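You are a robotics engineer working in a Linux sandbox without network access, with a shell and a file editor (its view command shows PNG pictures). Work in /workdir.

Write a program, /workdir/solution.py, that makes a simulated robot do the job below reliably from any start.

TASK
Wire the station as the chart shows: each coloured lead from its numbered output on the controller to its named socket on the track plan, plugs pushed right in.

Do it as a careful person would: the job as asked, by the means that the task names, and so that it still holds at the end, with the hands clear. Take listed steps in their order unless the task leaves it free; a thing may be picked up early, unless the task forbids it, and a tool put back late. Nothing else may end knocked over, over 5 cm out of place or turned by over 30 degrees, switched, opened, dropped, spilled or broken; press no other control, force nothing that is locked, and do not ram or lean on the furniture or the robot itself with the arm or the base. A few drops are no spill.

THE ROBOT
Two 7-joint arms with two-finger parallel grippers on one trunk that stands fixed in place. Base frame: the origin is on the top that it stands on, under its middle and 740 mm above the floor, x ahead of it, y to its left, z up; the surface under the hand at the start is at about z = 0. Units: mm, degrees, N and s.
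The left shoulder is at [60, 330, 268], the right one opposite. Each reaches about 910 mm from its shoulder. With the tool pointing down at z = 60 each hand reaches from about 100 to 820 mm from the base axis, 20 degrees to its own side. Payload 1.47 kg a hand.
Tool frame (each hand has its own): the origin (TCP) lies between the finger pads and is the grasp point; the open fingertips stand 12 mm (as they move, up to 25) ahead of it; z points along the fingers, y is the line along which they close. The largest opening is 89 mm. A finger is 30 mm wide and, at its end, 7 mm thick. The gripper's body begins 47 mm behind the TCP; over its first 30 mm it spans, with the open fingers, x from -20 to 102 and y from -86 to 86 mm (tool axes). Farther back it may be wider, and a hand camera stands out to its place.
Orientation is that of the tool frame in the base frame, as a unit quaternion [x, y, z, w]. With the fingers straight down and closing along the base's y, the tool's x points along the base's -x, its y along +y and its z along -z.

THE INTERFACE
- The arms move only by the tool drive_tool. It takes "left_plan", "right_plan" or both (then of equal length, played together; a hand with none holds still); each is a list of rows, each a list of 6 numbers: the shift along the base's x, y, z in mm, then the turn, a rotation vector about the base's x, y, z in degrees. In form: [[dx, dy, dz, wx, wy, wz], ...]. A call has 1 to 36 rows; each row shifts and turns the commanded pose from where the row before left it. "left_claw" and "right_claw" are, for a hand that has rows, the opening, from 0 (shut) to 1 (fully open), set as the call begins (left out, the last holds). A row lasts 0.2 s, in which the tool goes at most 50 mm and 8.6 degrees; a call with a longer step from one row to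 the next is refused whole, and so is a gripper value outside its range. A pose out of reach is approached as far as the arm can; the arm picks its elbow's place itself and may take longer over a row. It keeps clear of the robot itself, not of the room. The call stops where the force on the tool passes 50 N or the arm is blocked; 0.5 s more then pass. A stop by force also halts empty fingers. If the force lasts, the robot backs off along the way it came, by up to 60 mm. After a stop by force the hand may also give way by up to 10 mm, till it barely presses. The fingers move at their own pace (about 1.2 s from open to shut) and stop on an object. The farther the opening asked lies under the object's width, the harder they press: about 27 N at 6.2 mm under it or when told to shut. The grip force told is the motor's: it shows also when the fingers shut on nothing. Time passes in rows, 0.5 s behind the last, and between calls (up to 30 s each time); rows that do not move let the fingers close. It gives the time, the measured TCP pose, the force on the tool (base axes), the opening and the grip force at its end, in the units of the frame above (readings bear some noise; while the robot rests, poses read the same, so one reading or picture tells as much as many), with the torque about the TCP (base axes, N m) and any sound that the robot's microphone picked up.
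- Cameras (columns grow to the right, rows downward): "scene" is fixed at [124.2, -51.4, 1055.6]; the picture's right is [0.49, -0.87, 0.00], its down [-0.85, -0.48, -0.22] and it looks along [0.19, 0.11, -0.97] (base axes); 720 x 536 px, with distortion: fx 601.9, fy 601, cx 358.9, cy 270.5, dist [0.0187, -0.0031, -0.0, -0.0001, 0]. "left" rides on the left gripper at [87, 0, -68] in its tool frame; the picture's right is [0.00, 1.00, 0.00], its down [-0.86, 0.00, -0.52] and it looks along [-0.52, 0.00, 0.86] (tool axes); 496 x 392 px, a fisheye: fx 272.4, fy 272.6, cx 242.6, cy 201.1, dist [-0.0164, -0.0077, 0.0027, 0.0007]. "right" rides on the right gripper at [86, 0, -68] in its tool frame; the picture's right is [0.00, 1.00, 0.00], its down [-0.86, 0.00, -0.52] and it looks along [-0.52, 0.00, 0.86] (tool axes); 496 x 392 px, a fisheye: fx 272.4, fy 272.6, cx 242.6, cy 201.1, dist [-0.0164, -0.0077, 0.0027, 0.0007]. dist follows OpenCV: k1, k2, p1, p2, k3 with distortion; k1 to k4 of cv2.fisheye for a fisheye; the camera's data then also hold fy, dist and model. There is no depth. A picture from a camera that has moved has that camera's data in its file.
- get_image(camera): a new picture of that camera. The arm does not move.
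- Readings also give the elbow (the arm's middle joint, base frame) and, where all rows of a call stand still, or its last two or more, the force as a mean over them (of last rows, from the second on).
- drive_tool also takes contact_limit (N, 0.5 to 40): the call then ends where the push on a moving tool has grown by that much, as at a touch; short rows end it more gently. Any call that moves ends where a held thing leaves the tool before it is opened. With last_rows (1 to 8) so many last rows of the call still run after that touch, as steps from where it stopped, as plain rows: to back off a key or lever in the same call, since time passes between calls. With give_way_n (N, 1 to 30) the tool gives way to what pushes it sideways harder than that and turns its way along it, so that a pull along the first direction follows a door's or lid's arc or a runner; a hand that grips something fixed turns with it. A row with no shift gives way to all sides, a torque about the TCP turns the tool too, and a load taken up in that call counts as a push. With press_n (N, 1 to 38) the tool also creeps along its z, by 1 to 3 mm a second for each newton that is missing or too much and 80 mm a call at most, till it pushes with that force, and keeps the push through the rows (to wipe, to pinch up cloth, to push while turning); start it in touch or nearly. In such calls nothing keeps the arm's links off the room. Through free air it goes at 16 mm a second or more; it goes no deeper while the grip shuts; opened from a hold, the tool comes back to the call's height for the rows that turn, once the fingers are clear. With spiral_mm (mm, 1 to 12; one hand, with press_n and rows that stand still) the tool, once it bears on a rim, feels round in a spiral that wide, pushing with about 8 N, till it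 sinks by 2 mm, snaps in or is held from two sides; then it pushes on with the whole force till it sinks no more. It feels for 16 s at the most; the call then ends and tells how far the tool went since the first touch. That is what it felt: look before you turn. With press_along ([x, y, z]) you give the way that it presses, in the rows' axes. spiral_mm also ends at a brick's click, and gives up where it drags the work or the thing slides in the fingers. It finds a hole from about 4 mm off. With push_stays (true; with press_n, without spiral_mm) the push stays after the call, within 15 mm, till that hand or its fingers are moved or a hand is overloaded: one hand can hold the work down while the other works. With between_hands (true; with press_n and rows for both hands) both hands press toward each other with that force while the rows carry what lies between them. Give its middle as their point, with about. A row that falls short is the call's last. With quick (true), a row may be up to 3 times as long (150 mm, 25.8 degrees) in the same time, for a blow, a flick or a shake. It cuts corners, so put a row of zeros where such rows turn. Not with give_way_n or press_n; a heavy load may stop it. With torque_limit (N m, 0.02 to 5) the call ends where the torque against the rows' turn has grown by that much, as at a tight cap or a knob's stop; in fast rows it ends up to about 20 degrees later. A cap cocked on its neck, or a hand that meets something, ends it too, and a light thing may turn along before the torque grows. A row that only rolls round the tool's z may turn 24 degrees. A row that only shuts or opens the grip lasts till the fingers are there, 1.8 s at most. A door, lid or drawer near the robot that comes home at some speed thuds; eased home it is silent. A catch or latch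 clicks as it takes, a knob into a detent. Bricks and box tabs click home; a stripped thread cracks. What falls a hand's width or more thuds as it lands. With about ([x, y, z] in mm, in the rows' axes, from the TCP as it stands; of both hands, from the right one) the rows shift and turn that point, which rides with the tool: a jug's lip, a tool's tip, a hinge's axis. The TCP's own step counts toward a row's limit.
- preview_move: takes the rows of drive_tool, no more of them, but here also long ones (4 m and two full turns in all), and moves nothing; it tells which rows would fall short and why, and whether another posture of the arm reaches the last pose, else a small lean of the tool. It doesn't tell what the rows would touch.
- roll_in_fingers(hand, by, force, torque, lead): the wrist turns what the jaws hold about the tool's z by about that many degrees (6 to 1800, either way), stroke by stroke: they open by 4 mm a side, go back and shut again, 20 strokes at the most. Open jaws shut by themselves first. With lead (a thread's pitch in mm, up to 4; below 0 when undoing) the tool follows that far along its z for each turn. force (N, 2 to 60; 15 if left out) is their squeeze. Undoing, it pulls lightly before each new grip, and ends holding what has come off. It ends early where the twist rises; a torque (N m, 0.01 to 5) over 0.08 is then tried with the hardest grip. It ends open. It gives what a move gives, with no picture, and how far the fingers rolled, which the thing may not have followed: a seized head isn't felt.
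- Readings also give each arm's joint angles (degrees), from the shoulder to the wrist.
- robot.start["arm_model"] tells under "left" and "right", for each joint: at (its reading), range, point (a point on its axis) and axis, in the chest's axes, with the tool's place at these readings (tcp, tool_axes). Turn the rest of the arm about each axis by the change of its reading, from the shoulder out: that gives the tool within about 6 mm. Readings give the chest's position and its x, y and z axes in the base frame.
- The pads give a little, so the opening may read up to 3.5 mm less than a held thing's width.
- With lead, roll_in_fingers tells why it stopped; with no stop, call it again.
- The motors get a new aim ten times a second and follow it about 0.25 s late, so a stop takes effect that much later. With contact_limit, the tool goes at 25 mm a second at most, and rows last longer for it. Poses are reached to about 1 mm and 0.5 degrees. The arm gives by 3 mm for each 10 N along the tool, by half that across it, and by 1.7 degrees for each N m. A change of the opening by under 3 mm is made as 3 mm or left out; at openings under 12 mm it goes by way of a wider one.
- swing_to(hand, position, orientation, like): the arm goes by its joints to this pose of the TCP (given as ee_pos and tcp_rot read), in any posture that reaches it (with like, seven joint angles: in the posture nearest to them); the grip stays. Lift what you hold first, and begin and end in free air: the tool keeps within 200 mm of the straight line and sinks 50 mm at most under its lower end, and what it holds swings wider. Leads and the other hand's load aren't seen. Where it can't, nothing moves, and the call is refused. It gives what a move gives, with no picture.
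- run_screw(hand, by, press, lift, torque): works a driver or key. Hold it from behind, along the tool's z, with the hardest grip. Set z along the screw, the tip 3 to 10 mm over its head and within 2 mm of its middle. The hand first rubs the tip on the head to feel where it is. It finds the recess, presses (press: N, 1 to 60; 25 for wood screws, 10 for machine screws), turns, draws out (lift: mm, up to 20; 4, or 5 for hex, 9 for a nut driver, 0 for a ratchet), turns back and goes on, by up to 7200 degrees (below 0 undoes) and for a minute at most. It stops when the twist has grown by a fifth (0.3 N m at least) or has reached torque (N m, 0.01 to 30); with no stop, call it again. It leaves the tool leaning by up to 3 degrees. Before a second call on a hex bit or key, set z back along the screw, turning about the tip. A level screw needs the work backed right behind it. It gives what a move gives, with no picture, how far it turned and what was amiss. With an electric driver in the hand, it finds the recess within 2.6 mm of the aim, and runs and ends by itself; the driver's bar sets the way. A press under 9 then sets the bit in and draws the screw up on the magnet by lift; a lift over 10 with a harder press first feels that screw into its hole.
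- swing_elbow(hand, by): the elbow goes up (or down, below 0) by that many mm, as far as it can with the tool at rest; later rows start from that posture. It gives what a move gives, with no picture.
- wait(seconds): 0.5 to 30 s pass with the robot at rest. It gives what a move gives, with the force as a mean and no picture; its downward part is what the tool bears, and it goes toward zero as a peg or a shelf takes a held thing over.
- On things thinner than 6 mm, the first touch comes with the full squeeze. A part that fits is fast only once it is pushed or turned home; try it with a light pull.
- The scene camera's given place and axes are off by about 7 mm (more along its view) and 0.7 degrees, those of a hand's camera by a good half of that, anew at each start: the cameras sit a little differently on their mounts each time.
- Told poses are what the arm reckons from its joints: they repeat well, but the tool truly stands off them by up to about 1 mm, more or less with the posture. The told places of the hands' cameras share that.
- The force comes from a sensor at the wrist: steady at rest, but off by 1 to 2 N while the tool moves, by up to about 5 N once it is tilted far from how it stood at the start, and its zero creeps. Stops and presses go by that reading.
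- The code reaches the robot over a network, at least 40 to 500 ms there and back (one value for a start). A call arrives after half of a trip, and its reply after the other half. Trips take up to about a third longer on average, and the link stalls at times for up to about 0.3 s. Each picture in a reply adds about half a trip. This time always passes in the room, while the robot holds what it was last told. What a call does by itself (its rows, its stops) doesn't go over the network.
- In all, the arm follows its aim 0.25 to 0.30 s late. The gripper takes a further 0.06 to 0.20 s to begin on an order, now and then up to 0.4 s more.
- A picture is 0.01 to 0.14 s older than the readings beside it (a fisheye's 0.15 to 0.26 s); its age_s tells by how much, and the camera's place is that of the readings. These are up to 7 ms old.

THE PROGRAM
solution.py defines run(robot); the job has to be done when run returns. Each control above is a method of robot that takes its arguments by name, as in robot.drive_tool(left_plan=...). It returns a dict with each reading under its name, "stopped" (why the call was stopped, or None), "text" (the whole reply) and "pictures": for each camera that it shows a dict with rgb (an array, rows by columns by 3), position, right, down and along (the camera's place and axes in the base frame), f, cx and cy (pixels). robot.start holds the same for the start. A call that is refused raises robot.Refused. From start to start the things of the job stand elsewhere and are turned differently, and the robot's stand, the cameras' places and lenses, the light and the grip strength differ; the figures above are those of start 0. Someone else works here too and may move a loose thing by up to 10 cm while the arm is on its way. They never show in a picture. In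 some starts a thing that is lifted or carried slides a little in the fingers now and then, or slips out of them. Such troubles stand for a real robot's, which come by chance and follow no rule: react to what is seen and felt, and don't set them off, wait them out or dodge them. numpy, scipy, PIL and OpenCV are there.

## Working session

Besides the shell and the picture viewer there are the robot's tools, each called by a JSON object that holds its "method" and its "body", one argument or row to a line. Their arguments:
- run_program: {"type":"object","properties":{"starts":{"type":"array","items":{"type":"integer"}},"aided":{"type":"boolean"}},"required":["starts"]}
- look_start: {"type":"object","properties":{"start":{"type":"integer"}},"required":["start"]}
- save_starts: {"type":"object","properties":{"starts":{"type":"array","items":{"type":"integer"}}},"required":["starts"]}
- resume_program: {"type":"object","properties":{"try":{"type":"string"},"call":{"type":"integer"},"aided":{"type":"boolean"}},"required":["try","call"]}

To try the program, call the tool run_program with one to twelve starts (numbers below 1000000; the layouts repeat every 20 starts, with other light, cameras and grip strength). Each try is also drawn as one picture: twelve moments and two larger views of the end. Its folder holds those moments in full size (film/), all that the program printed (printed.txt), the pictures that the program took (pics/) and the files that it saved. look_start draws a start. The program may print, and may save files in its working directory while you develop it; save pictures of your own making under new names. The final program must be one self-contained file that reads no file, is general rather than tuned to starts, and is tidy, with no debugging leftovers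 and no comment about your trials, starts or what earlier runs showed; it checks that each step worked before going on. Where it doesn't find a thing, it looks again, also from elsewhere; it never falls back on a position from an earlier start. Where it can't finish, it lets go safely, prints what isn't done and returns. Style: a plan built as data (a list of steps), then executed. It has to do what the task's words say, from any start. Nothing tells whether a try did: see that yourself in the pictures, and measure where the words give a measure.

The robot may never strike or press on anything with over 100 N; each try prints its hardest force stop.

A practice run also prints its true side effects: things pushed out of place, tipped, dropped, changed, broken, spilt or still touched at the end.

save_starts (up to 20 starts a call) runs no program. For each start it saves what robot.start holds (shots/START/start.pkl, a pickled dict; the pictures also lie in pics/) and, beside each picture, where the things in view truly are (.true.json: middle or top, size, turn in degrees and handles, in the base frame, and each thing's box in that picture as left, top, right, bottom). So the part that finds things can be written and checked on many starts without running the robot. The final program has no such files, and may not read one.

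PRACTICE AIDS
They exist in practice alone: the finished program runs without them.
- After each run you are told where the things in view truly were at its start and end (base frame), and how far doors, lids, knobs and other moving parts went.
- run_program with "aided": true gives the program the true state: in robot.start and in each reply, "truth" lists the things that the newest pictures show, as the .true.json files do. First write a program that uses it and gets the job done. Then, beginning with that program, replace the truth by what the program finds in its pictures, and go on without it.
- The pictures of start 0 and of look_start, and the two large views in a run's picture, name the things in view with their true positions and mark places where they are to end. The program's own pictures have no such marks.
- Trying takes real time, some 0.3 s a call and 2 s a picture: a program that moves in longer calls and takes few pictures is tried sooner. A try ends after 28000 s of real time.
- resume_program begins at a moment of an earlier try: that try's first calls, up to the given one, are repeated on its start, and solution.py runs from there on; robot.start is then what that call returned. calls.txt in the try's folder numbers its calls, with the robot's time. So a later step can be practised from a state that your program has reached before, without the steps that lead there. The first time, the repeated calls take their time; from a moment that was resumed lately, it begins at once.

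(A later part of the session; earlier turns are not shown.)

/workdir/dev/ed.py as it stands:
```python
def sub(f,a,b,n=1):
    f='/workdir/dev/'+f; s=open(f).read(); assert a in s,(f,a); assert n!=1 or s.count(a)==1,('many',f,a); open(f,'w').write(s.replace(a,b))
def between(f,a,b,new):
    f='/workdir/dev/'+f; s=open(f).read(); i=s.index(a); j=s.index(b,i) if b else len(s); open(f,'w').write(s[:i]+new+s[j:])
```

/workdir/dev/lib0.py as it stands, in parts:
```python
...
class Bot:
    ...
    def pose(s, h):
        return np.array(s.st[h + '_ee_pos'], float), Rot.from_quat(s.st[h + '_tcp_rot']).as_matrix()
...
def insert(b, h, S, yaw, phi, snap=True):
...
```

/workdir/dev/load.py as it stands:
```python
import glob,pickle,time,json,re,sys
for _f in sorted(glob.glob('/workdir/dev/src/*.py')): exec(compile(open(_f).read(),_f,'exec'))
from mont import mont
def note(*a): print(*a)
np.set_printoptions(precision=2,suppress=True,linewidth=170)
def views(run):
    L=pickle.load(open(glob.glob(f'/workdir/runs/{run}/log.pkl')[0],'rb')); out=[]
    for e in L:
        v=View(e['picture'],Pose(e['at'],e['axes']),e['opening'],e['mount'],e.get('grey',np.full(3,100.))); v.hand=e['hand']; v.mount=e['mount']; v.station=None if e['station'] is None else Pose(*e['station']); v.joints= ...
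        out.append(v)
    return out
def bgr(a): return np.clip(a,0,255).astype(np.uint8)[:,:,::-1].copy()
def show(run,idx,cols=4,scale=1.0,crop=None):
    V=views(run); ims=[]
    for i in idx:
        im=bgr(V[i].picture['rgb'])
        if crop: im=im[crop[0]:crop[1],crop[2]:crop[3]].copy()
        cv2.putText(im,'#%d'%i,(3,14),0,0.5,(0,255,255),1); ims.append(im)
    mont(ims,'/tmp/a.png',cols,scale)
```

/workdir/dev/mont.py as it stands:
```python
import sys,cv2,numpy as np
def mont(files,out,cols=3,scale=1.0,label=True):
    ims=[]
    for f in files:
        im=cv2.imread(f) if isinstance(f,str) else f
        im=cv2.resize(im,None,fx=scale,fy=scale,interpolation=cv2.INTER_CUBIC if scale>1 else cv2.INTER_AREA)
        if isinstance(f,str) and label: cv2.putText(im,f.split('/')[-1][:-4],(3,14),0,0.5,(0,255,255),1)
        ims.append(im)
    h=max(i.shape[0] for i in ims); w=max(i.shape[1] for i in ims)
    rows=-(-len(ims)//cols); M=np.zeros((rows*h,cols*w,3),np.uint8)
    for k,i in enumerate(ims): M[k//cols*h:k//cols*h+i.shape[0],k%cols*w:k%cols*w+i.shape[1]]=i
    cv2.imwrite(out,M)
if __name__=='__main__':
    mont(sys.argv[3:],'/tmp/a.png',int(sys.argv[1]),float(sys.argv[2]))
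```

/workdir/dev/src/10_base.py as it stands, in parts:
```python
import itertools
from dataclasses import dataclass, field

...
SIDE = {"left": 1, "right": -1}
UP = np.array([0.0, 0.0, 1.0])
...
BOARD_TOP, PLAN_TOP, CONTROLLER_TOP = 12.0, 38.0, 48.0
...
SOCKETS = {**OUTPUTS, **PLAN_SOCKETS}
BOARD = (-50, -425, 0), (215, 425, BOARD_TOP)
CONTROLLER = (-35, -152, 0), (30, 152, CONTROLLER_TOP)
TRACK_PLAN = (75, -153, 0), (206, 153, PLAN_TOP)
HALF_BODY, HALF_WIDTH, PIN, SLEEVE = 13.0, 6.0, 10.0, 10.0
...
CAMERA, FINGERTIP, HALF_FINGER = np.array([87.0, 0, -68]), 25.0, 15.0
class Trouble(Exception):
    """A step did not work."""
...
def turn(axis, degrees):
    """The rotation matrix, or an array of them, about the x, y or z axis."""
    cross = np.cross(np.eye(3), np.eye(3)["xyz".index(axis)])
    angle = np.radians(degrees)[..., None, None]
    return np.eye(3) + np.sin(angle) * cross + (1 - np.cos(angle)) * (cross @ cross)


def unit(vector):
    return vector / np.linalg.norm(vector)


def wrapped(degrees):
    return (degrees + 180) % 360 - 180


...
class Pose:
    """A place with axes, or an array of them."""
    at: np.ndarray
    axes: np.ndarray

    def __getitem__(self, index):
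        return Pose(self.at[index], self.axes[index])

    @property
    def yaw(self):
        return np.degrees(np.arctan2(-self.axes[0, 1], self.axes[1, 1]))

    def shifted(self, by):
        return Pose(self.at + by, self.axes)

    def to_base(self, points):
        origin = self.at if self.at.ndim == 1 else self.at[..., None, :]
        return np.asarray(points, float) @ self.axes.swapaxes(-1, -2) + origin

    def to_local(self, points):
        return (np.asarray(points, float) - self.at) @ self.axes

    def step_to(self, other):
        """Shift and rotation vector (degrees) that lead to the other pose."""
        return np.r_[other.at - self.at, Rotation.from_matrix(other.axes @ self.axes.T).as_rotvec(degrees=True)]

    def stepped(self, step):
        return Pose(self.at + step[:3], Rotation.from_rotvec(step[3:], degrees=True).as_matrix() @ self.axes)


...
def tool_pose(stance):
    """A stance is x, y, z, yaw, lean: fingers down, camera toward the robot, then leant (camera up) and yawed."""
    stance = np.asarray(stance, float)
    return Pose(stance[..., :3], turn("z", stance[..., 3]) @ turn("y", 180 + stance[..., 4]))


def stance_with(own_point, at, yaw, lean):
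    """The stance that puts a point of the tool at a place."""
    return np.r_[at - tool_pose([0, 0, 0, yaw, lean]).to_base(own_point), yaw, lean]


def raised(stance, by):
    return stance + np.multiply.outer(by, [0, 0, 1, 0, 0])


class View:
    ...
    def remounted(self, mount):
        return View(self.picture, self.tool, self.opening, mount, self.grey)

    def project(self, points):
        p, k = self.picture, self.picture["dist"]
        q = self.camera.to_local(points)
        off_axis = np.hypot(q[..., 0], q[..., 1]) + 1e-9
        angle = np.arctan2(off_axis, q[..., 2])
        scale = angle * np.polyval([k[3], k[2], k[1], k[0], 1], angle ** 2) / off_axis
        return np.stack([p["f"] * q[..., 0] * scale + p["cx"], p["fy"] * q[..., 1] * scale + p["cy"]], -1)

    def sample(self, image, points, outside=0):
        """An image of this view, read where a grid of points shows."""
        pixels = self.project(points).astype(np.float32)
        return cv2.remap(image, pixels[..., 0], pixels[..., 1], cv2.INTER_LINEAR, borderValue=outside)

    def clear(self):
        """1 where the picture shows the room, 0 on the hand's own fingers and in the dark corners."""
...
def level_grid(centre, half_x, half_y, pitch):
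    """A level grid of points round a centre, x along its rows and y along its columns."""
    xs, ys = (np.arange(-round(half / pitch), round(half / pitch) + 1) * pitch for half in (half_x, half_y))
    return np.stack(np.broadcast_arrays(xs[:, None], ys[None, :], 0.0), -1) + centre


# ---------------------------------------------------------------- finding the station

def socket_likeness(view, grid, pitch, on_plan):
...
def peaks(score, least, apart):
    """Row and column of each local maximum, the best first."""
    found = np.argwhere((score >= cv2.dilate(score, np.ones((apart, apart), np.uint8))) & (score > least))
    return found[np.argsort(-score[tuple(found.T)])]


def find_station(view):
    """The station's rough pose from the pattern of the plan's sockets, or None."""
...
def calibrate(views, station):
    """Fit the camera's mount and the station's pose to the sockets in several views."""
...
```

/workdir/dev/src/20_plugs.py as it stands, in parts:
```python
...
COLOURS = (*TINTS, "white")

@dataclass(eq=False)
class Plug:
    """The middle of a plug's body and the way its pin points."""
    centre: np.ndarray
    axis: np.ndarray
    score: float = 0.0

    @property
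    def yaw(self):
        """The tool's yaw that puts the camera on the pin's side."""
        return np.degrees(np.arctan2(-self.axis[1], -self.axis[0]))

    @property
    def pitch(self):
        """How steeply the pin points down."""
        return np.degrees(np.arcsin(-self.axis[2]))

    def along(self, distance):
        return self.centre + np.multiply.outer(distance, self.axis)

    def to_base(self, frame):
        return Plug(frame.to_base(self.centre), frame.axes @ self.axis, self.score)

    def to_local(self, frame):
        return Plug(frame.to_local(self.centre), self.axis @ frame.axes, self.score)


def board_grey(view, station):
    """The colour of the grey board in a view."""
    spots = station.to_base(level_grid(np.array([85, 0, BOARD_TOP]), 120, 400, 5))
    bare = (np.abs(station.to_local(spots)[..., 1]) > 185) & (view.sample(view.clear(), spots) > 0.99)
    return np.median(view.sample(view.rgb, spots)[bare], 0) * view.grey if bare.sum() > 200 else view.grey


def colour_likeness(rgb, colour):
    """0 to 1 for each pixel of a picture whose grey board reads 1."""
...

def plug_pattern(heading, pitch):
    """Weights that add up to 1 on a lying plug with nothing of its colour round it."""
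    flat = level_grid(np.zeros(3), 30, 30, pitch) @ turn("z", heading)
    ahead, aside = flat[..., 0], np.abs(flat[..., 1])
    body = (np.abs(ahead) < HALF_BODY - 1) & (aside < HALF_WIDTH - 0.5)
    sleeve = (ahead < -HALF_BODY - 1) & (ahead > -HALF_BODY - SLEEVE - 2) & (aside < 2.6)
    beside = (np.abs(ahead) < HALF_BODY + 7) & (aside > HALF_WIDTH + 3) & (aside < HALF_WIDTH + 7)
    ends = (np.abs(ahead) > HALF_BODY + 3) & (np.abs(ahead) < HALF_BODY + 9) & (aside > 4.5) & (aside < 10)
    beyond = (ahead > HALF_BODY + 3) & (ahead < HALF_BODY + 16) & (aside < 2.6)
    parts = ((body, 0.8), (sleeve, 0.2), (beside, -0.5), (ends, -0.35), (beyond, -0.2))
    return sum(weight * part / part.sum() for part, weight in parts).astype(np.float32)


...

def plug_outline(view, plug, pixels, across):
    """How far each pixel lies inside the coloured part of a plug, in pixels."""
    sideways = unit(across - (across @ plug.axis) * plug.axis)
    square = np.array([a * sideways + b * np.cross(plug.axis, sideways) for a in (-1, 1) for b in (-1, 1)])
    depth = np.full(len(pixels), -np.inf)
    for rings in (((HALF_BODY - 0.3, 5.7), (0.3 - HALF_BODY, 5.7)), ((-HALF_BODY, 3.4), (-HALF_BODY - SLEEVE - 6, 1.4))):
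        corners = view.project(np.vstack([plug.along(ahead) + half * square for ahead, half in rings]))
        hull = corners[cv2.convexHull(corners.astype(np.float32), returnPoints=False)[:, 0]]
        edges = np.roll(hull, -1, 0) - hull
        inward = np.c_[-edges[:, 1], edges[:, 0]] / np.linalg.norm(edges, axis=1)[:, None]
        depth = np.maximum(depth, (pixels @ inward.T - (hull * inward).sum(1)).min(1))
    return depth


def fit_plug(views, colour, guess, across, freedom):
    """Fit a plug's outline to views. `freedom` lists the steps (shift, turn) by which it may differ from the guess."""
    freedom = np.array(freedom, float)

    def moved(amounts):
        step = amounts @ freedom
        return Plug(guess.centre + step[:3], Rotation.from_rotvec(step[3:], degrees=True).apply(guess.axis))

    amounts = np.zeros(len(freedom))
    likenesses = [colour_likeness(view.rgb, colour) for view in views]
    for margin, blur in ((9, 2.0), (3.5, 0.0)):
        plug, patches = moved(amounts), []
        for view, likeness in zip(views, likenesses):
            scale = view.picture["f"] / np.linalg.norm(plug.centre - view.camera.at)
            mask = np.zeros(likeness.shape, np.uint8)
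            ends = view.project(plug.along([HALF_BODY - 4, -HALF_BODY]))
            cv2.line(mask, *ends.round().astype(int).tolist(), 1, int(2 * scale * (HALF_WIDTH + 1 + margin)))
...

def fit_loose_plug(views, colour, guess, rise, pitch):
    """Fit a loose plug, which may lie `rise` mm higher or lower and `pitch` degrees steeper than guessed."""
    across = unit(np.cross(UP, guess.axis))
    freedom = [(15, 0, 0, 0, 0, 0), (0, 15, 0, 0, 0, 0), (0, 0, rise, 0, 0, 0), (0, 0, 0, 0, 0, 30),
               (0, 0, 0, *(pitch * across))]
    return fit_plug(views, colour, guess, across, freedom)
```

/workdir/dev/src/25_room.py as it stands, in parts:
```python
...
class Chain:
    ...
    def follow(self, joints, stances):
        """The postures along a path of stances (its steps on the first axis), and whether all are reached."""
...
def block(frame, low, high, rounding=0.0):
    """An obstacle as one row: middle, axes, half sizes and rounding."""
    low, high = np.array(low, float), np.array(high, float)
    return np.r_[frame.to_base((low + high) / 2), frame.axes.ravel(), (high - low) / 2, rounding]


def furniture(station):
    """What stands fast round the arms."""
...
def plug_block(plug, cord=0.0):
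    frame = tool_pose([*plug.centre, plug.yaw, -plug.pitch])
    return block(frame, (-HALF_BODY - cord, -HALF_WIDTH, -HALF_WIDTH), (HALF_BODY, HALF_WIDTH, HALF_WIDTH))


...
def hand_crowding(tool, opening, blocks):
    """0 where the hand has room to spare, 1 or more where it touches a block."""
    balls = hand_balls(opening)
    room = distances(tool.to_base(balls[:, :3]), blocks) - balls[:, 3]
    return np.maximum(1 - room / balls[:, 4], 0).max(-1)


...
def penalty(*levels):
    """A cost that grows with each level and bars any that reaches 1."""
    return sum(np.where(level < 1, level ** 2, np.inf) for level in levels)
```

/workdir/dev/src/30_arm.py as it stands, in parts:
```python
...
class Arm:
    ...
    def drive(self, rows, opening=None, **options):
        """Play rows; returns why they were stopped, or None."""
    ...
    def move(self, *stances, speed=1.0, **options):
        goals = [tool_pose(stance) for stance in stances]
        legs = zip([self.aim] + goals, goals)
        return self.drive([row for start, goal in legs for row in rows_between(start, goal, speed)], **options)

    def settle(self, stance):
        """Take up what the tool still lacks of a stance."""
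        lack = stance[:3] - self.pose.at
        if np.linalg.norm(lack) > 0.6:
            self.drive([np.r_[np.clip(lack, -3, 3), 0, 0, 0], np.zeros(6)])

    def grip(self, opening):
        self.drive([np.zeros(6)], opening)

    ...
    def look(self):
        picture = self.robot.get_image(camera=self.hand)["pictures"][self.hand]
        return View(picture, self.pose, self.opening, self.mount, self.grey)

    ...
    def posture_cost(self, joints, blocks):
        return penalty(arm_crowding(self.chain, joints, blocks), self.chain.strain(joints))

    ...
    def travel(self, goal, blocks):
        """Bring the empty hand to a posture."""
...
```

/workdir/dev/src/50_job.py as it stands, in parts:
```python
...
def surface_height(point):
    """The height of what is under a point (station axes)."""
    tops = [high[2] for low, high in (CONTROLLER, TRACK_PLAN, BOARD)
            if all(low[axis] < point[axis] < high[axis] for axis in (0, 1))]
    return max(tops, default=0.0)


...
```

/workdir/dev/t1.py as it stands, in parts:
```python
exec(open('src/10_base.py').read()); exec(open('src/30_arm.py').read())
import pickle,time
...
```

```bash
cd /workdir/dev
python3 - <<'E'
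from ed import *
sub('src/10_base.py','''def unit(vector):
    return vector / np.linalg.norm(vector)''','''def unit(vectors):
    return vectors / np.linalg.norm(vectors, axis=-1, keepdims=True)''')
sub('src/10_base.py','''    def step_to(self, other):''','''    def within(self, frame):
        return Pose(frame.to_local(self.at), frame.axes.T @ self.axes)

    def step_to(self, other):''')
sub('src/10_base.py','''    def project(self, points):''','''    def within(self, frame):
        """The same view, with its poses in the axes of a frame."""
        view = copy.copy(self)
        view.camera, view.tool = self.camera.within(frame), self.tool.within(frame)
        return view

    def project(self, points):''')
sub('src/10_base.py','import itertools\nfrom dataclasses import dataclass, field','import copy\nimport itertools\nfrom dataclasses import dataclass')
sub('src/10_base.py','''# ---------------------------------------------------------------- finding the station
''','''def surface_height(points):
    """The height of what is under points (station axes)."""
    return np.max([high[2] * ((points[..., :2] > low[:2]) & (points[..., :2] < high[:2])).all(-1)
                   for low, high in (BOARD, CONTROLLER, TRACK_PLAN)], 0)


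# ---------------------------------------------------------------- finding the station
''')
between('src/20_plugs.py','def plug_pattern','def plug_outline','''def visible(view, points):
    """Whether points (station axes) show in a view, hidden neither by the fingers nor by the two boxes."""
    sight = points[:, None] + unit(view.camera.at - points)[:, None] * np.arange(5, 80, 6)[:, None]
    return (view.sample(view.clear(), points[None])[0] > 0.9) & (sight[..., 2] > surface_height(sight)).all(1)


def thick_spots(view, likeness, near, reach):
    """Points on the lines of sight to whatever has a colour and is thicker than a cord."""
    grid = level_grid(np.r_[near[:2], 25], reach, reach, 1.5)
    thick = cv2.morphologyEx(view.sample(likeness, grid), cv2.MORPH_OPEN, cv2.getStructuringElement(cv2.MORPH_ELLIPSE, (5, 5)))
    spots = cv2.GaussianBlur(thick, (0, 0), 4) - cv2.GaussianBlur(thick, (0, 0), 10)
    return grid[tuple(peaks(spots, 0.1, 11)[:12].T)]


# Places along and beside a plug, with weights that add up to 1 where just the plug and its sleeve have the colour.
PROBES = np.array([(ahead, aside, weight / (len(aheads) * len(asides))) for aheads, asides, weight in (
    ((-10, -5, 0, 5, 10), (-4, 0, 4), 0.75), ((-17, -21, -25), (0,), 0.25), ((-12, -4, 4, 12), (-11, 11), -0.5),
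    ((-22, 22), (-7, 7), -0.35), ((21, 25), (-2, 2), -0.25)) for ahead in aheads for aside in asides])


def guess_plug(views, likenesses, view, spot):
    """The plug that best explains a spot of one view in all of them. One that lies flat is preferred."""
    heights = np.arange(6.0, 111, 2)
    centres = view.camera.at + np.outer((heights - view.camera.at[2]) / (spot - view.camera.at)[2], spot - view.camera.at)
    lifts = heights - surface_height(centres) - HALF_WIDTH
    centres, lifts = centres[lifts > -1], lifts[lifts > -1]
    pitches, yaws = (grid.ravel() for grid in np.meshgrid([-25, 0, 25, 50, 75], np.arange(0, 360, 15)))
    axes = tool_pose(np.c_[np.zeros((len(yaws), 3)), yaws, -pitches]).axes[..., 0]
    total, count = 0, 0
    for other, likeness in zip(views, likenesses):
        aside = unit(np.cross(axes, (centres - other.camera.at)[:, None]))
        points = centres[:, None, None] + PROBES[:, :1] * axes[:, None] + PROBES[:, 1:2] * aside[:, :, None]
        scores = other.sample(likeness, points.reshape(-1, len(PROBES), 3)) @ PROBES[:, 2]
        shows = (visible(other, centres) | (other is view))[:, None]
        total, count = total + shows * scores.reshape(len(centres), -1), count + shows
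    scores = total / count - 0.05 * (lifts[:, None] > 1) - 0.05 * (pitches != 0) - 0.1 * (count < len(views))
    height, direction = np.unravel_index(scores.argmax(), scores.shape)
    return Plug(centres[height], axes[direction], scores.max())


''')
between('src/20_plugs.py','def fit_loose_plug',None,'''def fit_loose_plug(views, colour, guess, free):
    """Fit where a loose plug is and how it is turned; if `free`, also its height and pitch."""
    across = unit(np.cross(UP, guess.axis))
    freedom = [(15, 0, 0, 0, 0, 0), (0, 15, 0, 0, 0, 0), (0, 0, 0, 0, 0, 30)]
    return fit_plug(views, colour, guess, across, freedom + free * [(0, 0, 8, 0, 0, 0), (0, 0, 0, *(20 * across))])


def find_plugs(views, colour, near, reach, count, taken=()):
    """The likeliest loose plugs of a colour round a point, away from places that are taken. All in station axes."""
    likenesses = [colour_likeness(view.rgb, colour) * view.clear() for view in views]
    guesses = [guess_plug(views, likenesses, view, spot)
               for view, likeness in zip(views, likenesses) for spot in thick_spots(view, likeness, near, reach)]
    found, taken = [], list(taken)
    for guess in sorted(guesses, key=lambda guess: -guess.score):
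        if len(found) == count or guess.score < 0.45:
            break
        showing = [view for view in views if visible(view, guess.centre[None])[0]]
        if showing and all(np.linalg.norm(guess.centre - place) > 14 for place in taken):
            plug = fit_loose_plug(showing, colour, guess, len(showing) > 1)
            note("  plug?", colour, len(showing), plug.centre.round(1), "yaw %.1f pitch %.1f  %.2f %.2f" % (plug.yaw, plug.pitch, guess.score, plug.score))
            taken.append(guess.centre)
            if plug.score > 0.55:
                found.append(Plug(plug.centre, plug.axis, (plug.score + guess.score) / 2))
    return found


''')
E
cat > t5.py <<'E'
from load import *
run=sys.argv[1]; V=views(run)
for spec in sys.argv[2:]:
    idx,colour,u,v,*n=spec.split(':'); idx=[int(i) for i in idx.split(',')]
    vs=[V[i].within(V[i].station) for i in idx]; t=time.time()
    f=find_plugs(vs,colour,np.array([float(u),float(v),18]),170,int(n[0]) if n else 4); print(spec,len(f),'%.1fs'%(time.time()-t))
E
python3 t5.py 008_start0 4:white:0:290 4:green:0:290 4:orange:0:290 9:white:0:-290 9:yellow:0:-290 9:green:0:-290 10,11:red:0:-200 16,17:red:0:-200 28,29:green:0:200 28,29:white:0:200 46,47:white:0:100  46,47:red:0:100 46,47:blue:0:100 46,47:green:0:100
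```

```text
Traceback (most recent call last):
  File "/workdir/dev/t5.py", line 6, in <module>
    f=find_plugs(vs,colour,np.array([float(u),float(v),18]),170,int(n[0]) if n else 4); print(spec,len(f),'%.1fs'%(time.time()-t))
  File "/workdir/dev/src/20_plugs.py", line 154, in find_plugs
    guesses = [guess_plug(views, likenesses, view, spot)
               ~~~~~~~~~~^^^^^^^^^^^^^^^^^^^^^^^^^^^^^^^
  File "/workdir/dev/src/20_plugs.py", line 78, in guess_plug
    lifts = heights - surface_height(centres) - HALF_WIDTH
                      ~~~~~~~~~~~~~~^^^^^^^^^
  File "/workdir/dev/src/50_job.py", line 11, in surface_height
    if all(low[axis] < point[axis] < high[axis] for axis in (0, 1))]
       ~~~^^^^^^^^^^^^^^^^^^^^^^^^^^^^^^^^^^^^^^^^^^^^^^^^^^^^^^^^^
  File "/workdir/dev/src/50_job.py", line 11, in <genexpr>
    if all(low[axis] < point[axis] < high[axis] for axis in (0, 1))]
           ^^^^^^^^^^^^^^^^^^^^^^^^^^^^^^^^^^^^
ValueError: The truth value of an array with more than one element is ambiguous. Use a.any() or a.all()
```

```bash
cd /workdir/dev; python3 - <<'E'
from ed import *
between('src/20_plugs.py','@dataclass(eq=False)','def board_grey','''@dataclass(eq=False)
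class Plug:
    """The middle of a plug's body, its yaw (0 with the pin toward the robot) and how steeply the pin points down."""
    centre: np.ndarray
    yaw: float
    pitch: float = 0.0
    score: float = 0.0

    @property
    def frame(self):
        """x runs along the pin, y is level."""
        return tool_pose([*self.centre, self.yaw, -self.pitch])

    def along(self, distance):
        return self.centre + np.multiply.outer(distance, self.frame.axes[:, 0])

    def changed(self, by):
        """The plug after a change of x, y, z, yaw and pitch."""
        return Plug(self.centre + by[:3], self.yaw + by[3], self.pitch + by[4], self.score)

    def to_base(self, frame):
        return Plug(frame.to_base(self.centre), self.yaw + frame.yaw, self.pitch, self.score)


''')
sub('src/20_plugs.py','return Plug(centres[height], axes[direction], scores.max())','return Plug(centres[height], yaws[direction], pitches[direction], scores.max())')
between('src/20_plugs.py','def plug_outline','    depth = np.full','''def plug_outline(view, plug, pixels):
    """How far each pixel lies inside the coloured part of a plug, in pixels."""
''')
sub('src/20_plugs.py','''    for rings in (((HALF_BODY - 0.3, 5.7), (0.3 - HALF_BODY, 5.7)), ((-HALF_BODY, 3.4), (-HALF_BODY - SLEEVE - 6, 1.4))):
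        corners = view.project(np.vstack([plug.along(ahead) + half * square for ahead, half in rings]))
''','''    for rings in (((HALF_BODY - 0.3, 5.7), (0.3 - HALF_BODY, 5.7)), ((-HALF_BODY, 3.4), (-HALF_BODY - SLEEVE - 6, 1.4))):
        corners = [(ahead, y, z) for ahead, half in rings for y in (-half, half) for z in (-half, half)]
        corners = view.project(plug.frame.to_base(corners))
''')
between('src/20_plugs.py','def fit_plug','    amounts = np.zeros','''def fit_plug(views, colour, guess, freedom):
    """Fit a plug's outline to views. `freedom` lists the changes by which it may well differ from the guess."""
    def moved(amounts):
        return guess.changed(amounts @ freedom)

''')
sub('src/20_plugs.py','plug_outline(view, plug, pixels, across)','plug_outline(view, plug, pixels)')
between('src/20_plugs.py','def fit_loose_plug','def find_plugs','''SLIDING, TUMBLING = np.diag([15.0, 15, 8, 30, 20])[[0, 1, 3]], np.diag([15.0, 15, 8, 30, 20])


''')
sub('src/20_plugs.py','fit_loose_plug(showing, colour, guess, len(showing) > 1)','fit_plug(showing, colour, guess, TUMBLING if len(showing) > 1 else SLIDING)')
sub('src/20_plugs.py','found.append(Plug(plug.centre, plug.axis, (plug.score + guess.score) / 2))','found.append(replace(plug, score=(plug.score + guess.score) / 2))')
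sub('src/10_base.py','import dataclass','import dataclass, replace')
sub('src/25_room.py','''    frame = tool_pose([*plug.centre, plug.yaw, -plug.pitch])
    return block(frame,''','''    return block(plug.frame,''')
sub('src/10_base.py','''    def shifted(self, by):
        return Pose(self.at + by, self.axes)
''','''    @property
    def stance(self):
        return np.r_[self.at, self.yaw, np.degrees(np.arctan2(self.axes[2, 0], -self.axes[2, 2]))]
''')
E
cat > src/35_route.py <<'E'
# ---------------------------------------------------------------- planning how to take a plug and where to bring it

# The angle from the fingers to the pin. The hand leans back to pick a plug up and forward to plug it in.
PLUGGING_SLANTS = (20, 25, 30, 35, 42)
LAYING_SLANTS = (35, 55, 75, 90, -90, -70)
CARRY_HEIGHT = 155.0
RELEASE_OPENING = 23.0


@dataclass
class Hold:
    """Where a plug's middle is in tool axes, and its slant."""
    centre: np.ndarray
    slant: float

    @classmethod
    def ideal(cls, slant):
        """Held so that one corner of the fingertips clears the board, and the other the socket."""
        upward, _, ahead = turn("y", abs(slant)).T
        front, rear = np.array([HALF_FINGER, 0, FINGERTIP]), np.array([-HALF_FINGER, 0, FINGERTIP])
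        centre = (front @ ahead + 3.5 - HALF_BODY) * ahead + (rear @ upward + HALF_WIDTH - 1) * upward
        return cls(centre * [np.sign(slant), 1, 1], slant)

    def stance_for(self, plug):
        """The stance that puts the held plug where another one is."""
        lean = np.sign(self.slant) * (90 - plug.pitch) - self.slant
        return stance_with(self.centre, plug.centre, plug.yaw + 180 * (self.slant < 0), lean)

    def plug(self, tool):
        yaw, lean = tool.stance[3:]
        pitch = 90 - np.sign(self.slant) * (lean + self.slant)
        return Plug(tool.to_base(self.centre), yaw + 180 * (self.slant < 0), pitch)


@dataclass
class Route:
    """How an arm takes a plug: its posture over the plug, the slant, and how far the hand is yawed from the plug."""
    cost: float
    arm: Arm
    posture: np.ndarray
    slant: float
    skew: float


def grip_opening(skew):
    return 22 + 0.3 * abs((skew + 45) % 90 - 45)


def lifted(stance):
    return raised(stance, np.maximum(CARRY_HEIGHT - stance[..., 2], 0))


def carry_path(start, ends):
    """Up, across and down, from a stance to each of several."""
    ends = ends.copy()
    ends[..., 3] = start[3] + wrapped(ends[..., 3] - start[3])
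    start = np.broadcast_to(start, ends.shape)
    return np.concatenate([np.linspace(start, lifted(start), 4)[1:], np.linspace(lifted(start), lifted(ends), 15)[1:],
                           np.linspace(lifted(ends), ends, 4)[1:]])


def delivery_costs(arm, joints, start, ends, blocks):
    """The cost of carrying a plug to each end stance (columns) from each posture at the start (rows)."""
    path = carry_path(start, ends)
    postures, reached = arm.chain.follow(np.repeat(joints[:, None], len(ends), 1), path)
    hand = hand_crowding(tool_pose(path[2:]), RELEASE_OPENING, blocks).max(0)
    twist = np.abs(wrapped(ends[:, 3] - start[3])) / 181
    costs = arm.posture_cost(postures[2::2], blocks).max(0) + arm.posture_cost(postures[-1], blocks)
    return np.where(reached, costs + penalty(hand, twist), np.inf)


def routes(arm, plug, goals, slants, blocks):
    """The best route for each slant that can bring a plug to one of some goals."""
    skews = np.array([0, -10, 10, -20, 20, -30, 30] if plug.pitch < 70 else [0, 90, 180, -90])
    for slant in slants:
        hold = Hold.ideal(slant)
        starts = [hold.stance_for(replace(plug, yaw=plug.yaw + skew)) for skew in skews]
        grip_costs = [penalty(hand_crowding(tool_pose(raised(start, [1, 15])), grip_opening(skew), blocks).max())
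                      + (skew % 90 > 0) * (skew / 25) ** 2 for skew, start in zip(skews, starts)]
        ends = np.array([hold.stance_for(goal) for goal in goals])
        ends = ends[hand_crowding(tool_pose(ends), RELEASE_OPENING, blocks) < 1]
        for choice in np.argsort(grip_costs)[:3]:
            if not np.isfinite(grip_costs[choice]) or not len(ends):
                break
            start = starts[choice]
            joints, costs = arm.postures(start, blocks, 8)
            if len(joints):
                costs = costs + delivery_costs(arm, joints, start, ends, blocks).min(1) + grip_costs[choice]
                if np.isfinite(costs.min()):
                    above = arm.chain.follow(joints[costs.argmin()], np.linspace(start, lifted(start), 4))[0][-1]
                    yield Route(costs.min(), arm, above, slant, skews[choice])
                    break


E
cat > src/50_job.py <<'E'
# ---------------------------------------------------------------- the job

CHART = {"blue": ("output 1", "LOOP"), "yellow": ("output 2", "YARD"), "red": ("output 3", "MAIN"),
         "white": ("output 4", "EAST"), "green": ("output 5", "WEST"), "orange": ("output 6", "LAMPS"),
         "purple": ("output 7", "SIGNAL")}
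SEARCH_PLACES = np.array([(50, 0), (40, 200), (40, -200), (40, 380), (40, -380), (-110, 170), (-110, -170)], float)
HOPS = ((0, 0), (-2.5, 0), (2.5, 0), (-5, 0), (5, 0), (-1.2, 2.2), (1.2, -2.2))
CORD_REACH = 275.0


def seated_plug(socket, yaw=0.0):
    return Plug(np.array(SOCKETS[socket]) + HALF_BODY * UP, yaw, 90.0)


class Job:
    """What is known of the station, and the steps of wiring it. Plugs are kept in station axes."""

    def __init__(self, robot):
        self.arms = [Arm(robot, hand) for hand in SIDE]
        self.loose = {colour: [] for colour in COLOURS}
        self.seated = {colour: {} for colour in COLOURS}

    # ---- moving about

    def obstacles(self, arm, but=None, parked=False):
        blocks = furniture(arm.station)
        for colour in COLOURS:
            blocks += [plug_block(plug.to_base(arm.station), SLEEVE * (plug.pitch > 70))
                       for plug in [*self.loose[colour], *self.seated[colour].values()] if plug is not but]
        for other in self.arms:
            if other is not arm:
                blocks += other.blocks(PARKED if parked else other.joints)
        return blocks

    def airspace(self, arm):
        """The obstacles of a travelling hand, which also stays over the cords."""
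        return self.obstacles(arm) + [block(arm.station, (-60, -460, 0), (230, 460, 105))]

    def park(self, arm):
        if np.abs(arm.joints - PARKED).max() > 10:
            arm.travel(PARKED, self.airspace(arm))

    def make_way(self, arm):
        for other in self.arms:
            if other is not arm:
                self.park(other)

    def look_from(self, arm, at, yaws, lean):
        """A view with the camera at a point (station axes), at the most comfortable of some yaws."""
        self.make_way(arm)
        blocks, choices = self.airspace(arm), []
        for yaw in yaws:
            stance = stance_with(CAMERA, arm.station.to_base(at), arm.station.yaw + yaw, lean)
            if hand_crowding(tool_pose(stance), arm.opening, blocks) < 1:
                choices += zip(*arm.postures(stance, blocks, 1))
        if not choices:
            raise Trouble(f"the {arm.hand} camera cannot get to its viewpoint")
        arm.travel(min(choices, key=lambda choice: choice[1])[0], blocks)
        arm.drive([np.zeros(6)])
        return arm.look()

    # ---- looking

    def survey(self, arm):
        """Find the station, learn how the camera sits on its mount, and find the leads on this arm's side."""
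        side = arm.side
        views = [self.look_from(arm, (110, side * 60 - 30, 400), [side * 10], 15)]
        station = find_station(views[0])
        if station is None:
            raise Trouble("the station is not in view")
        arm.station = station
        for x, y, z, yaw, lean in ((70, 40, 270, 70, 10), (80, 130, 250, -15, 35), (-20, -130, 250, 20, -15)):
            views.append(self.look_from(arm, (x, side * y, z), [side * yaw], lean))
        arm.mount, arm.station = calibrate(views, station)
        arm.grey = board_grey(views[0].remounted(arm.mount), arm.station)
        near = np.array([30, side * 300, 260])
        views = [self.look_from(arm, near, [side * 30], 15).within(arm.station)]
        for colour in COLOURS:
            found = self.loose[colour] + find_plugs(views, colour, near, 140, 2)
            self.loose[colour] = sorted(found, key=lambda plug: -plug.score)[:2]

    def plugs_near(self, place, colour):
        """The loose plugs of a colour round a place, seen from two sides."""
        arm = min(self.arms, key=lambda arm: -arm.side * place[1])
        views = [self.look_from(arm, (np.clip(place[0] + 25, -80, 170), place[1] + arm.side * aside, 230),
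                                arm.side * np.array([0, 30, 60, 90]), 15).within(arm.station) for aside in (-55, 65)]
        seated = [plug.centre for plug in self.seated[colour].values()]
        return find_plugs(views, colour, place, 150, 2 - len(seated), seated)

    def sight(self, colour):
        """Find a lead's loose plugs again, first where they were last."""
        known = self.loose[colour]
        last = known[0].centre[:2] if known else SEARCH_PLACES[0]
        for place in [last, *sorted(SEARCH_PLACES, key=lambda place: np.linalg.norm(place - last))]:
            found = self.plugs_near(place, colour)
            if found and np.linalg.norm(found[0].centre[:2] - place) > 80:
                found = self.plugs_near(found[0].centre[:2], colour)
            if found:
                unseen = [plug for plug in known[1:] if np.linalg.norm(plug.centre[:2] - place) > 120]
                self.loose[colour] = (sorted(found, key=lambda plug: abs(plug.centre[1])) + unseen)[:2]
                return
        raise Trouble(f"no loose {colour} plug shows")

    # ---- handling a plug

    def best_route(self, plug, goals, slants):
        found = [route for arm in self.arms
                 for route in routes(arm, plug.to_base(arm.station), [goal.to_base(arm.station) for goal in goals],
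                                     slants, self.obstacles(arm, plug, parked=True))]
        note(' | '.join('%s %.2f s%d k%d' % (r.arm.hand[0], r.cost, r.slant, r.skew) for r in sorted(found, key=lambda r: r.cost)[:4]))
        return min(found, key=lambda route: route.cost, default=None)

    def pick(self, route, colour, plug):
        """Take a loose plug; returns how it is held."""
        arm, hold = route.arm, Hold.ideal(route.slant)
        self.make_way(arm)
        arm.travel(route.posture, self.airspace(arm))
        expected = plug.to_base(arm.station)
        arm.move(raised(hold.stance_for(replace(expected, yaw=expected.yaw + route.skew)), 55), opening=45, speed=0.7)
        seen = fit_plug([arm.look()], colour, expected, SLIDING)
        note("  close look", (seen.centre - expected.centre).round(1), "%.1f %.2f" % (seen.yaw - expected.yaw, seen.score))
        if seen.score < 0.5 or np.linalg.norm(seen.centre - expected.centre) > 7 or abs(seen.yaw - expected.yaw) > 12:
            raise Trouble(f"the {colour} plug is no longer where it was")
        stance = hold.stance_for(replace(seen, yaw=seen.yaw + route.skew))
        arm.move(raised(stance, 45), opening=grip_opening(route.skew))
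        arm.move(raised(stance, 14), speed=0.4)
        arm.move(stance, speed=0.05, contact_limit=4)
        note("  down to", (arm.pose.at - stance[:3]).round(1), "stopped" * bool(arm.stopped))
        if arm.pose.at[2] > stance[2] + 5:
            raise Trouble("the fingers met something over the plug")
        arm.grip(0)
        if not 10 < arm.opening < 13.5:
            raise Trouble("the fingers did not close on the plug")
        self.loose[colour] = [other for other in self.loose[colour] if other is not plug]
        return replace(hold, centre=arm.pose.to_local(seen.centre) * [1, 0, 1])

    def carry(self, arm, hold, goals):
        """Bring the held plug over the goal that is easiest to get to; returns the stance that puts it there."""
        start = arm.aim.stance
        ends = np.array([hold.stance_for(goal.to_base(arm.station)) for goal in goals])
        costs = delivery_costs(arm, arm.joints[None], start, raised(ends, 1.5), self.obstacles(arm))[0]
        if not np.isfinite(costs.min()):
            raise Trouble("there is no way to carry the plug")
        path = carry_path(start, ends[costs.argmin()])
        note("  carry yaw %.0f cost %.2f" % (path[-1][3], costs.min()))
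        if arm.move(*path[:-3], speed=0.8) or arm.opening < 9:
            raise Trouble("the plug was lost or held back on its way")
        return path[-1]

    def push_home(self, arm, seat):
        """Push the held plug into the socket under it, feeling for the hole in small hops, until it snaps."""
        level = turn("z", seat[3])[:, :2]
        for hop in HOPS:
            aim = seat + np.r_[level @ hop, 0, 0]
            arm.move(raised(aim, PIN + 3), speed=0.1, contact_limit=10)
            arm.settle(raised(aim, PIN + 3))
            arm.move(raised(aim, -10), speed=0.035, contact_limit=22)
            short = arm.pose.at[2] - seat[2]
            note("  hop", hop, "short %.1f" % short, ((arm.pose.at - seat[:3]) @ level).round(1), "SNAP" * arm.snapped)
            if not arm.snapped and short < PIN - 1.5:
                arm.move(np.r_[arm.pose.at[:2], seat[2] - 14, seat[3:]], speed=0.035, contact_limit=32)
                note("   harder short %.1f" % (arm.pose.at[2] - seat[2]), "SNAP" * arm.snapped)
            if arm.snapped:
                return
            if arm.opening < 9:
                break
            arm.move(np.r_[arm.pose.at[:2], seat[2] + PIN + 4, seat[3:]], speed=0.1)
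        raise Trouble("the plug does not go in")

    def let_go(self, arm):
        """Open the fingers, draw them off the plug and rise."""
        arm.grip(RELEASE_OPENING)
        back = arm.aim.stance - np.r_[arm.aim.axes[:, 2] * 40, 0, 0]
        arm.drive([np.r_[-arm.aim.axes[:, 2] * 4, 0, 0, 0]])
        for _ in range(2):
            if not arm.move(back, speed=0.2, contact_limit=6):
                break
        arm.look()
        arm.move(lifted(back), speed=0.2, contact_limit=6)

    def resting_places(self, colour, side):
        """Free places beside the boxes where a plug can be laid down within reach of its other end."""
        places = [Plug(np.array([x, side * y, BOARD_TOP + HALF_WIDTH]), yaw)
                  for x in (0, 50) for y in (215, 250) for yaw in (0, -side * 30, -side * 60)]
        return [place for place in places
                if all(np.linalg.norm(place.centre - plug.centre) < CORD_REACH for plug in self.seated[colour].values())
                and all(np.linalg.norm(place.centre - plug.centre) > 32 for plugs in self.loose.values() for plug in plugs)]

    def lay_down(self, arm, hold, colour, places):
        end = self.carry(arm, hold, places)
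        arm.move(raised(end, 20), speed=0.4)
        arm.move(raised(end, 0.5), speed=0.06, contact_limit=4)

    def connect(self, colour, socket):
        """Bring one end of a lead into a socket."""
        sockets = [seated_plug(socket, yaw) for yaw in range(-180, 180, 15)]
        for attempt in range(6):
            arm = hold = None
            try:
                self.sight(colour)
                plug = self.loose[colour][0]
                places = self.resting_places(colour, np.sign(plug.centre[1]))
                route = self.best_route(plug, sockets, PLUGGING_SLANTS)
                direct = route is not None
                route = route or self.best_route(plug, places, LAYING_SLANTS)
                if route is None:
                    raise Trouble("no way to take the plug")
                arm = route.arm
                hold = self.pick(route, colour, plug)
                if direct:
                    seat = self.carry(arm, hold, sockets)
                    arm.look()
                    arm.move(raised(seat, PIN + 15), speed=0.4)
                    arm.look()
                    self.push_home(arm, seat)
                    self.seated[colour][socket] = seated_plug(socket, seat[3] - arm.station.yaw)
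                    self.let_go(arm)
                    return
            except Trouble as trouble:
                note("TROUBLE", trouble)
            if hold is not None:
                if arm.opening > 9:
                    self.lay_down(arm, hold, colour, places)
                self.loose[colour].insert(0, hold.plug(arm.pose.within(arm.station)))
            if arm is not None:
                self.let_go(arm)
        raise Trouble(f"the {colour} lead is not in {socket}")


def run(robot):
    job = Job(robot)
    for arm in job.arms:
        job.survey(arm)
    for colour, *sockets in [('red','MAIN','output 3'),('green','WEST','output 5'),('blue','output 1','LOOP'),('white','output 4','EAST'),('purple','output 7','SIGNAL'),('yellow','YARD','output 2'),('orange','LAMPS','output 6')]:
        for socket in sockets:
            note("==", colour, socket)
            job.connect(colour, socket)
    for arm in job.arms:
        job.park(arm)
    job.look_from(job.arms[0], (70, 0, 300), [0, 30], 20)
    job.park(job.arms[0])
E
python3 t5.py 008_start0 4:white:0:290 4:green:0:290 4:orange:0:290 9:white:0:-290 9:yellow:0:-290 9:green:0:-290 10,11:red:0:-200 16,17:red:0:-200 28,29:green:0:200 28,29:white:0:200 46,47:white:0:100  46,47:red:0:100 46,47:blue:0:100 46,47:green:0:100
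```

```text
  plug? white 1 [ -5.2 322.5  18. ] yaw -0.5 pitch 0.0  0.97 0.73
  plug? white 1 [ -4.8 356.2  18. ] yaw -2.2 pitch 0.0  0.87 0.61
  plug? white 1 [-155.7  341.9    6. ] yaw 65.5 pitch 0.0  0.75 0.68
  plug? white 1 [137.8 170.3  18. ] yaw 87.0 pitch 50.0  0.73 0.71
4:white:0:290 4 0.4s
  plug? green 1 [ -4.9 221.4  18. ] yaw 1.0 pitch 0.0  1.00 0.86
  plug? green 1 [ -4.9 188.5  18. ] yaw 1.4 pitch 0.0  0.99 0.85
4:green:0:290 2 0.2s
  plug? orange 1 [ -5.  385.7  18. ] yaw -0.9 pitch 0.0  0.99 0.78
4:orange:0:290 1 0.1s
  plug? white 1 [ 138.8 -169.4   18. ] yaw 272.1 pitch 50.0  0.78 0.73
  plug? white 1 [-126.2 -281.3    6. ] yaw 305.3 pitch 25.0  0.69 0.64
  plug? white 1 [ -82.4 -296.8   82. ] yaw 80.5 pitch 0.0  0.57 0.51
9:white:0:-290 2 0.4s
  plug? yellow 1 [  -4.  -328.6   18. ] yaw 0.3 pitch 0.0  1.00 0.87
  plug? yellow 1 [  -4.1 -361.7   18. ] yaw 0.6 pitch 0.0  0.99 0.86
9:yellow:0:-290 2 0.1s
9:green:0:-290 0 0.0s
  plug? red 2 [  -4.9 -221.5   18.2] yaw 0.1 pitch 0.9  1.00 0.86
  plug? red 2 [  -4.8 -188.4   18.4] yaw -0.3 pitch 0.8  1.00 0.86
10,11:red:0:-200 2 0.5s
  plug? red 2 [  -6.7 -206.9   18.7] yaw 46.1 pitch 5.5  1.00 0.86
16,17:red:0:-200 1 0.2s
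  plug? green 2 [  5.5 220.8  18. ] yaw 330.9 pitch -1.8  1.00 0.86
  plug? green 1 [104.8  93.3  72. ] yaw 318.9 pitch -25.0  0.76 0.70
  plug? green 2 [116.4  82.6  45.5] yaw 315.9 pitch -22.2  0.71 0.55
28,29:green:0:200 3 0.5s
  plug? white 2 [ -5.2 322.9  17.7] yaw 0.0 pitch -3.3  0.82 0.49
  plug? white 2 [ -5.6 357.5  16.3] yaw -0.1 pitch -3.6  0.80 0.46
  plug? white 2 [-145.3  326.6   27.4] yaw 66.0 pitch -9.5  0.61 0.61
  plug? white 1 [-84.5 324.8 110. ] yaw 137.8 pitch 25.0  0.56 0.71
  plug? white 2 [-153.8  380.6   12.5] yaw 109.9 pitch 13.9  0.55 0.57
  plug? white 2 [-114.4  330.9   69.7] yaw 110.5 pitch 6.6  0.55 0.63
28,29:white:0:200 4 1.9s
  plug? white 1 [ -1.8 162.4  18. ] yaw 4.8 pitch 0.0  0.63 0.60
  plug? white 2 [-27.3  -1.7  42.7] yaw 41.5 pitch 64.7  0.49 0.46
  plug? white 2 [-26.8  85.3  43.6] yaw 139.7 pitch 108.5  0.47 0.37
  plug? white 2 [-15.1  30.8  82.1] yaw 360.2 pitch 74.9  0.46 0.23
46,47:white:0:100 1 0.9s
  plug? red 2 [63.4 35.3 22. ] yaw 308.2 pitch 38.4  0.81 0.76
  plug? red 1 [95.  23.4 96. ] yaw 301.1 pitch -25.0  0.78 0.66
  plug? red 2 [112.1  -1.1  54.1] yaw 354.4 pitch 95.0  0.76 0.76
46,47:red:0:100 3 0.6s
  plug? blue 2 [  0.4 125.9  61.2] yaw 91.0 pitch 88.6  0.76 0.77
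  plug? blue 2 [  0.4 125.9  61.1] yaw 91.0 pitch 88.5  0.75 0.77
  plug? blue 2 [155.    4.3  47.4] yaw 318.3 pitch 96.5  0.73 0.68
  plug? blue 2 [  2.  125.6  76.4] yaw 358.7 pitch 74.2  0.51 0.45
46,47:blue:0:100 3 1.1s
  plug? green 2 [ -0.1 -43.7  60.2] yaw 250.2 pitch 84.1  0.87 0.74
  plug? green 1 [111.5  84.4  56. ] yaw 45.8 pitch -25.0  0.78 0.80
46,47:green:0:100 2 0.3s
```

```bash
cd /workdir/dev; python3 - <<'E'
from load import *
V=views('008_start0'); ims=[]
for i in (4,28,29,47):
    v=V[i]; ims.append(bgr(v.picture['rgb']))
for i in (4,28,29,47):
    v=V[i]; ims.append(bgr(np.dstack([colour_likeness(v.rgb,'white'),colour_likeness(v.rgb,'orange'),0*v.clear()])*v.clear()[...,None]*255))
mont(ims,'/tmp/a.png',4,1.0)
for i in (4,28,29):
    v=V[i].within(V[i].station)
    for p in ([-5,322,24],[-5,356,24],[-5,339,12],[-5,305,12],[-5,420,24],[-5,386,24]):
        print(i,p,cv2.cvtColor(v.sample(v.rgb,np.array([[p]],float)),cv2.COLOR_RGB2HSV)[0,0],end='; ')
    print()
E
```

```text
4 [-5, 322, 24] [46.46  0.08  1.62]; 4 [-5, 356, 24] [48.17  0.11  1.49]; 4 [-5, 339, 12] [144.26   0.02   0.62]; 4 [-5, 305, 12] [179.21   0.02   0.71]; 4 [-5, 420, 24] [24.05  0.84  1.52]; 4 [-5, 386, 24] [23.83  0.83  1.54]; 
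28 [-5, 322, 24] [47.63  0.1   1.6 ]; 28 [-5, 356, 24] [48.45  0.1   1.59]; 28 [-5, 339, 12] [77.18  0.01  0.64]; 28 [-5, 305, 12] [157.     0.02   0.67]; 28 [-5, 420, 24] [25.41  0.83  1.85]; 28 [-5, 386, 24] [24.49  0.84  1.7 ]; 
29 [-5, 322, 24] [47.83  0.09  1.58]; 29 [-5, 356, 24] [44.77  0.11  1.52]; 29 [-5, 339, 12] [140.41   0.02   0.61]; 29 [-5, 305, 12] [164.82   0.03   0.72]; 29 [-5, 420, 24] [24.41  0.85  1.6 ]; 29 [-5, 386, 24] [24.04  0.84  1.56]; 
```

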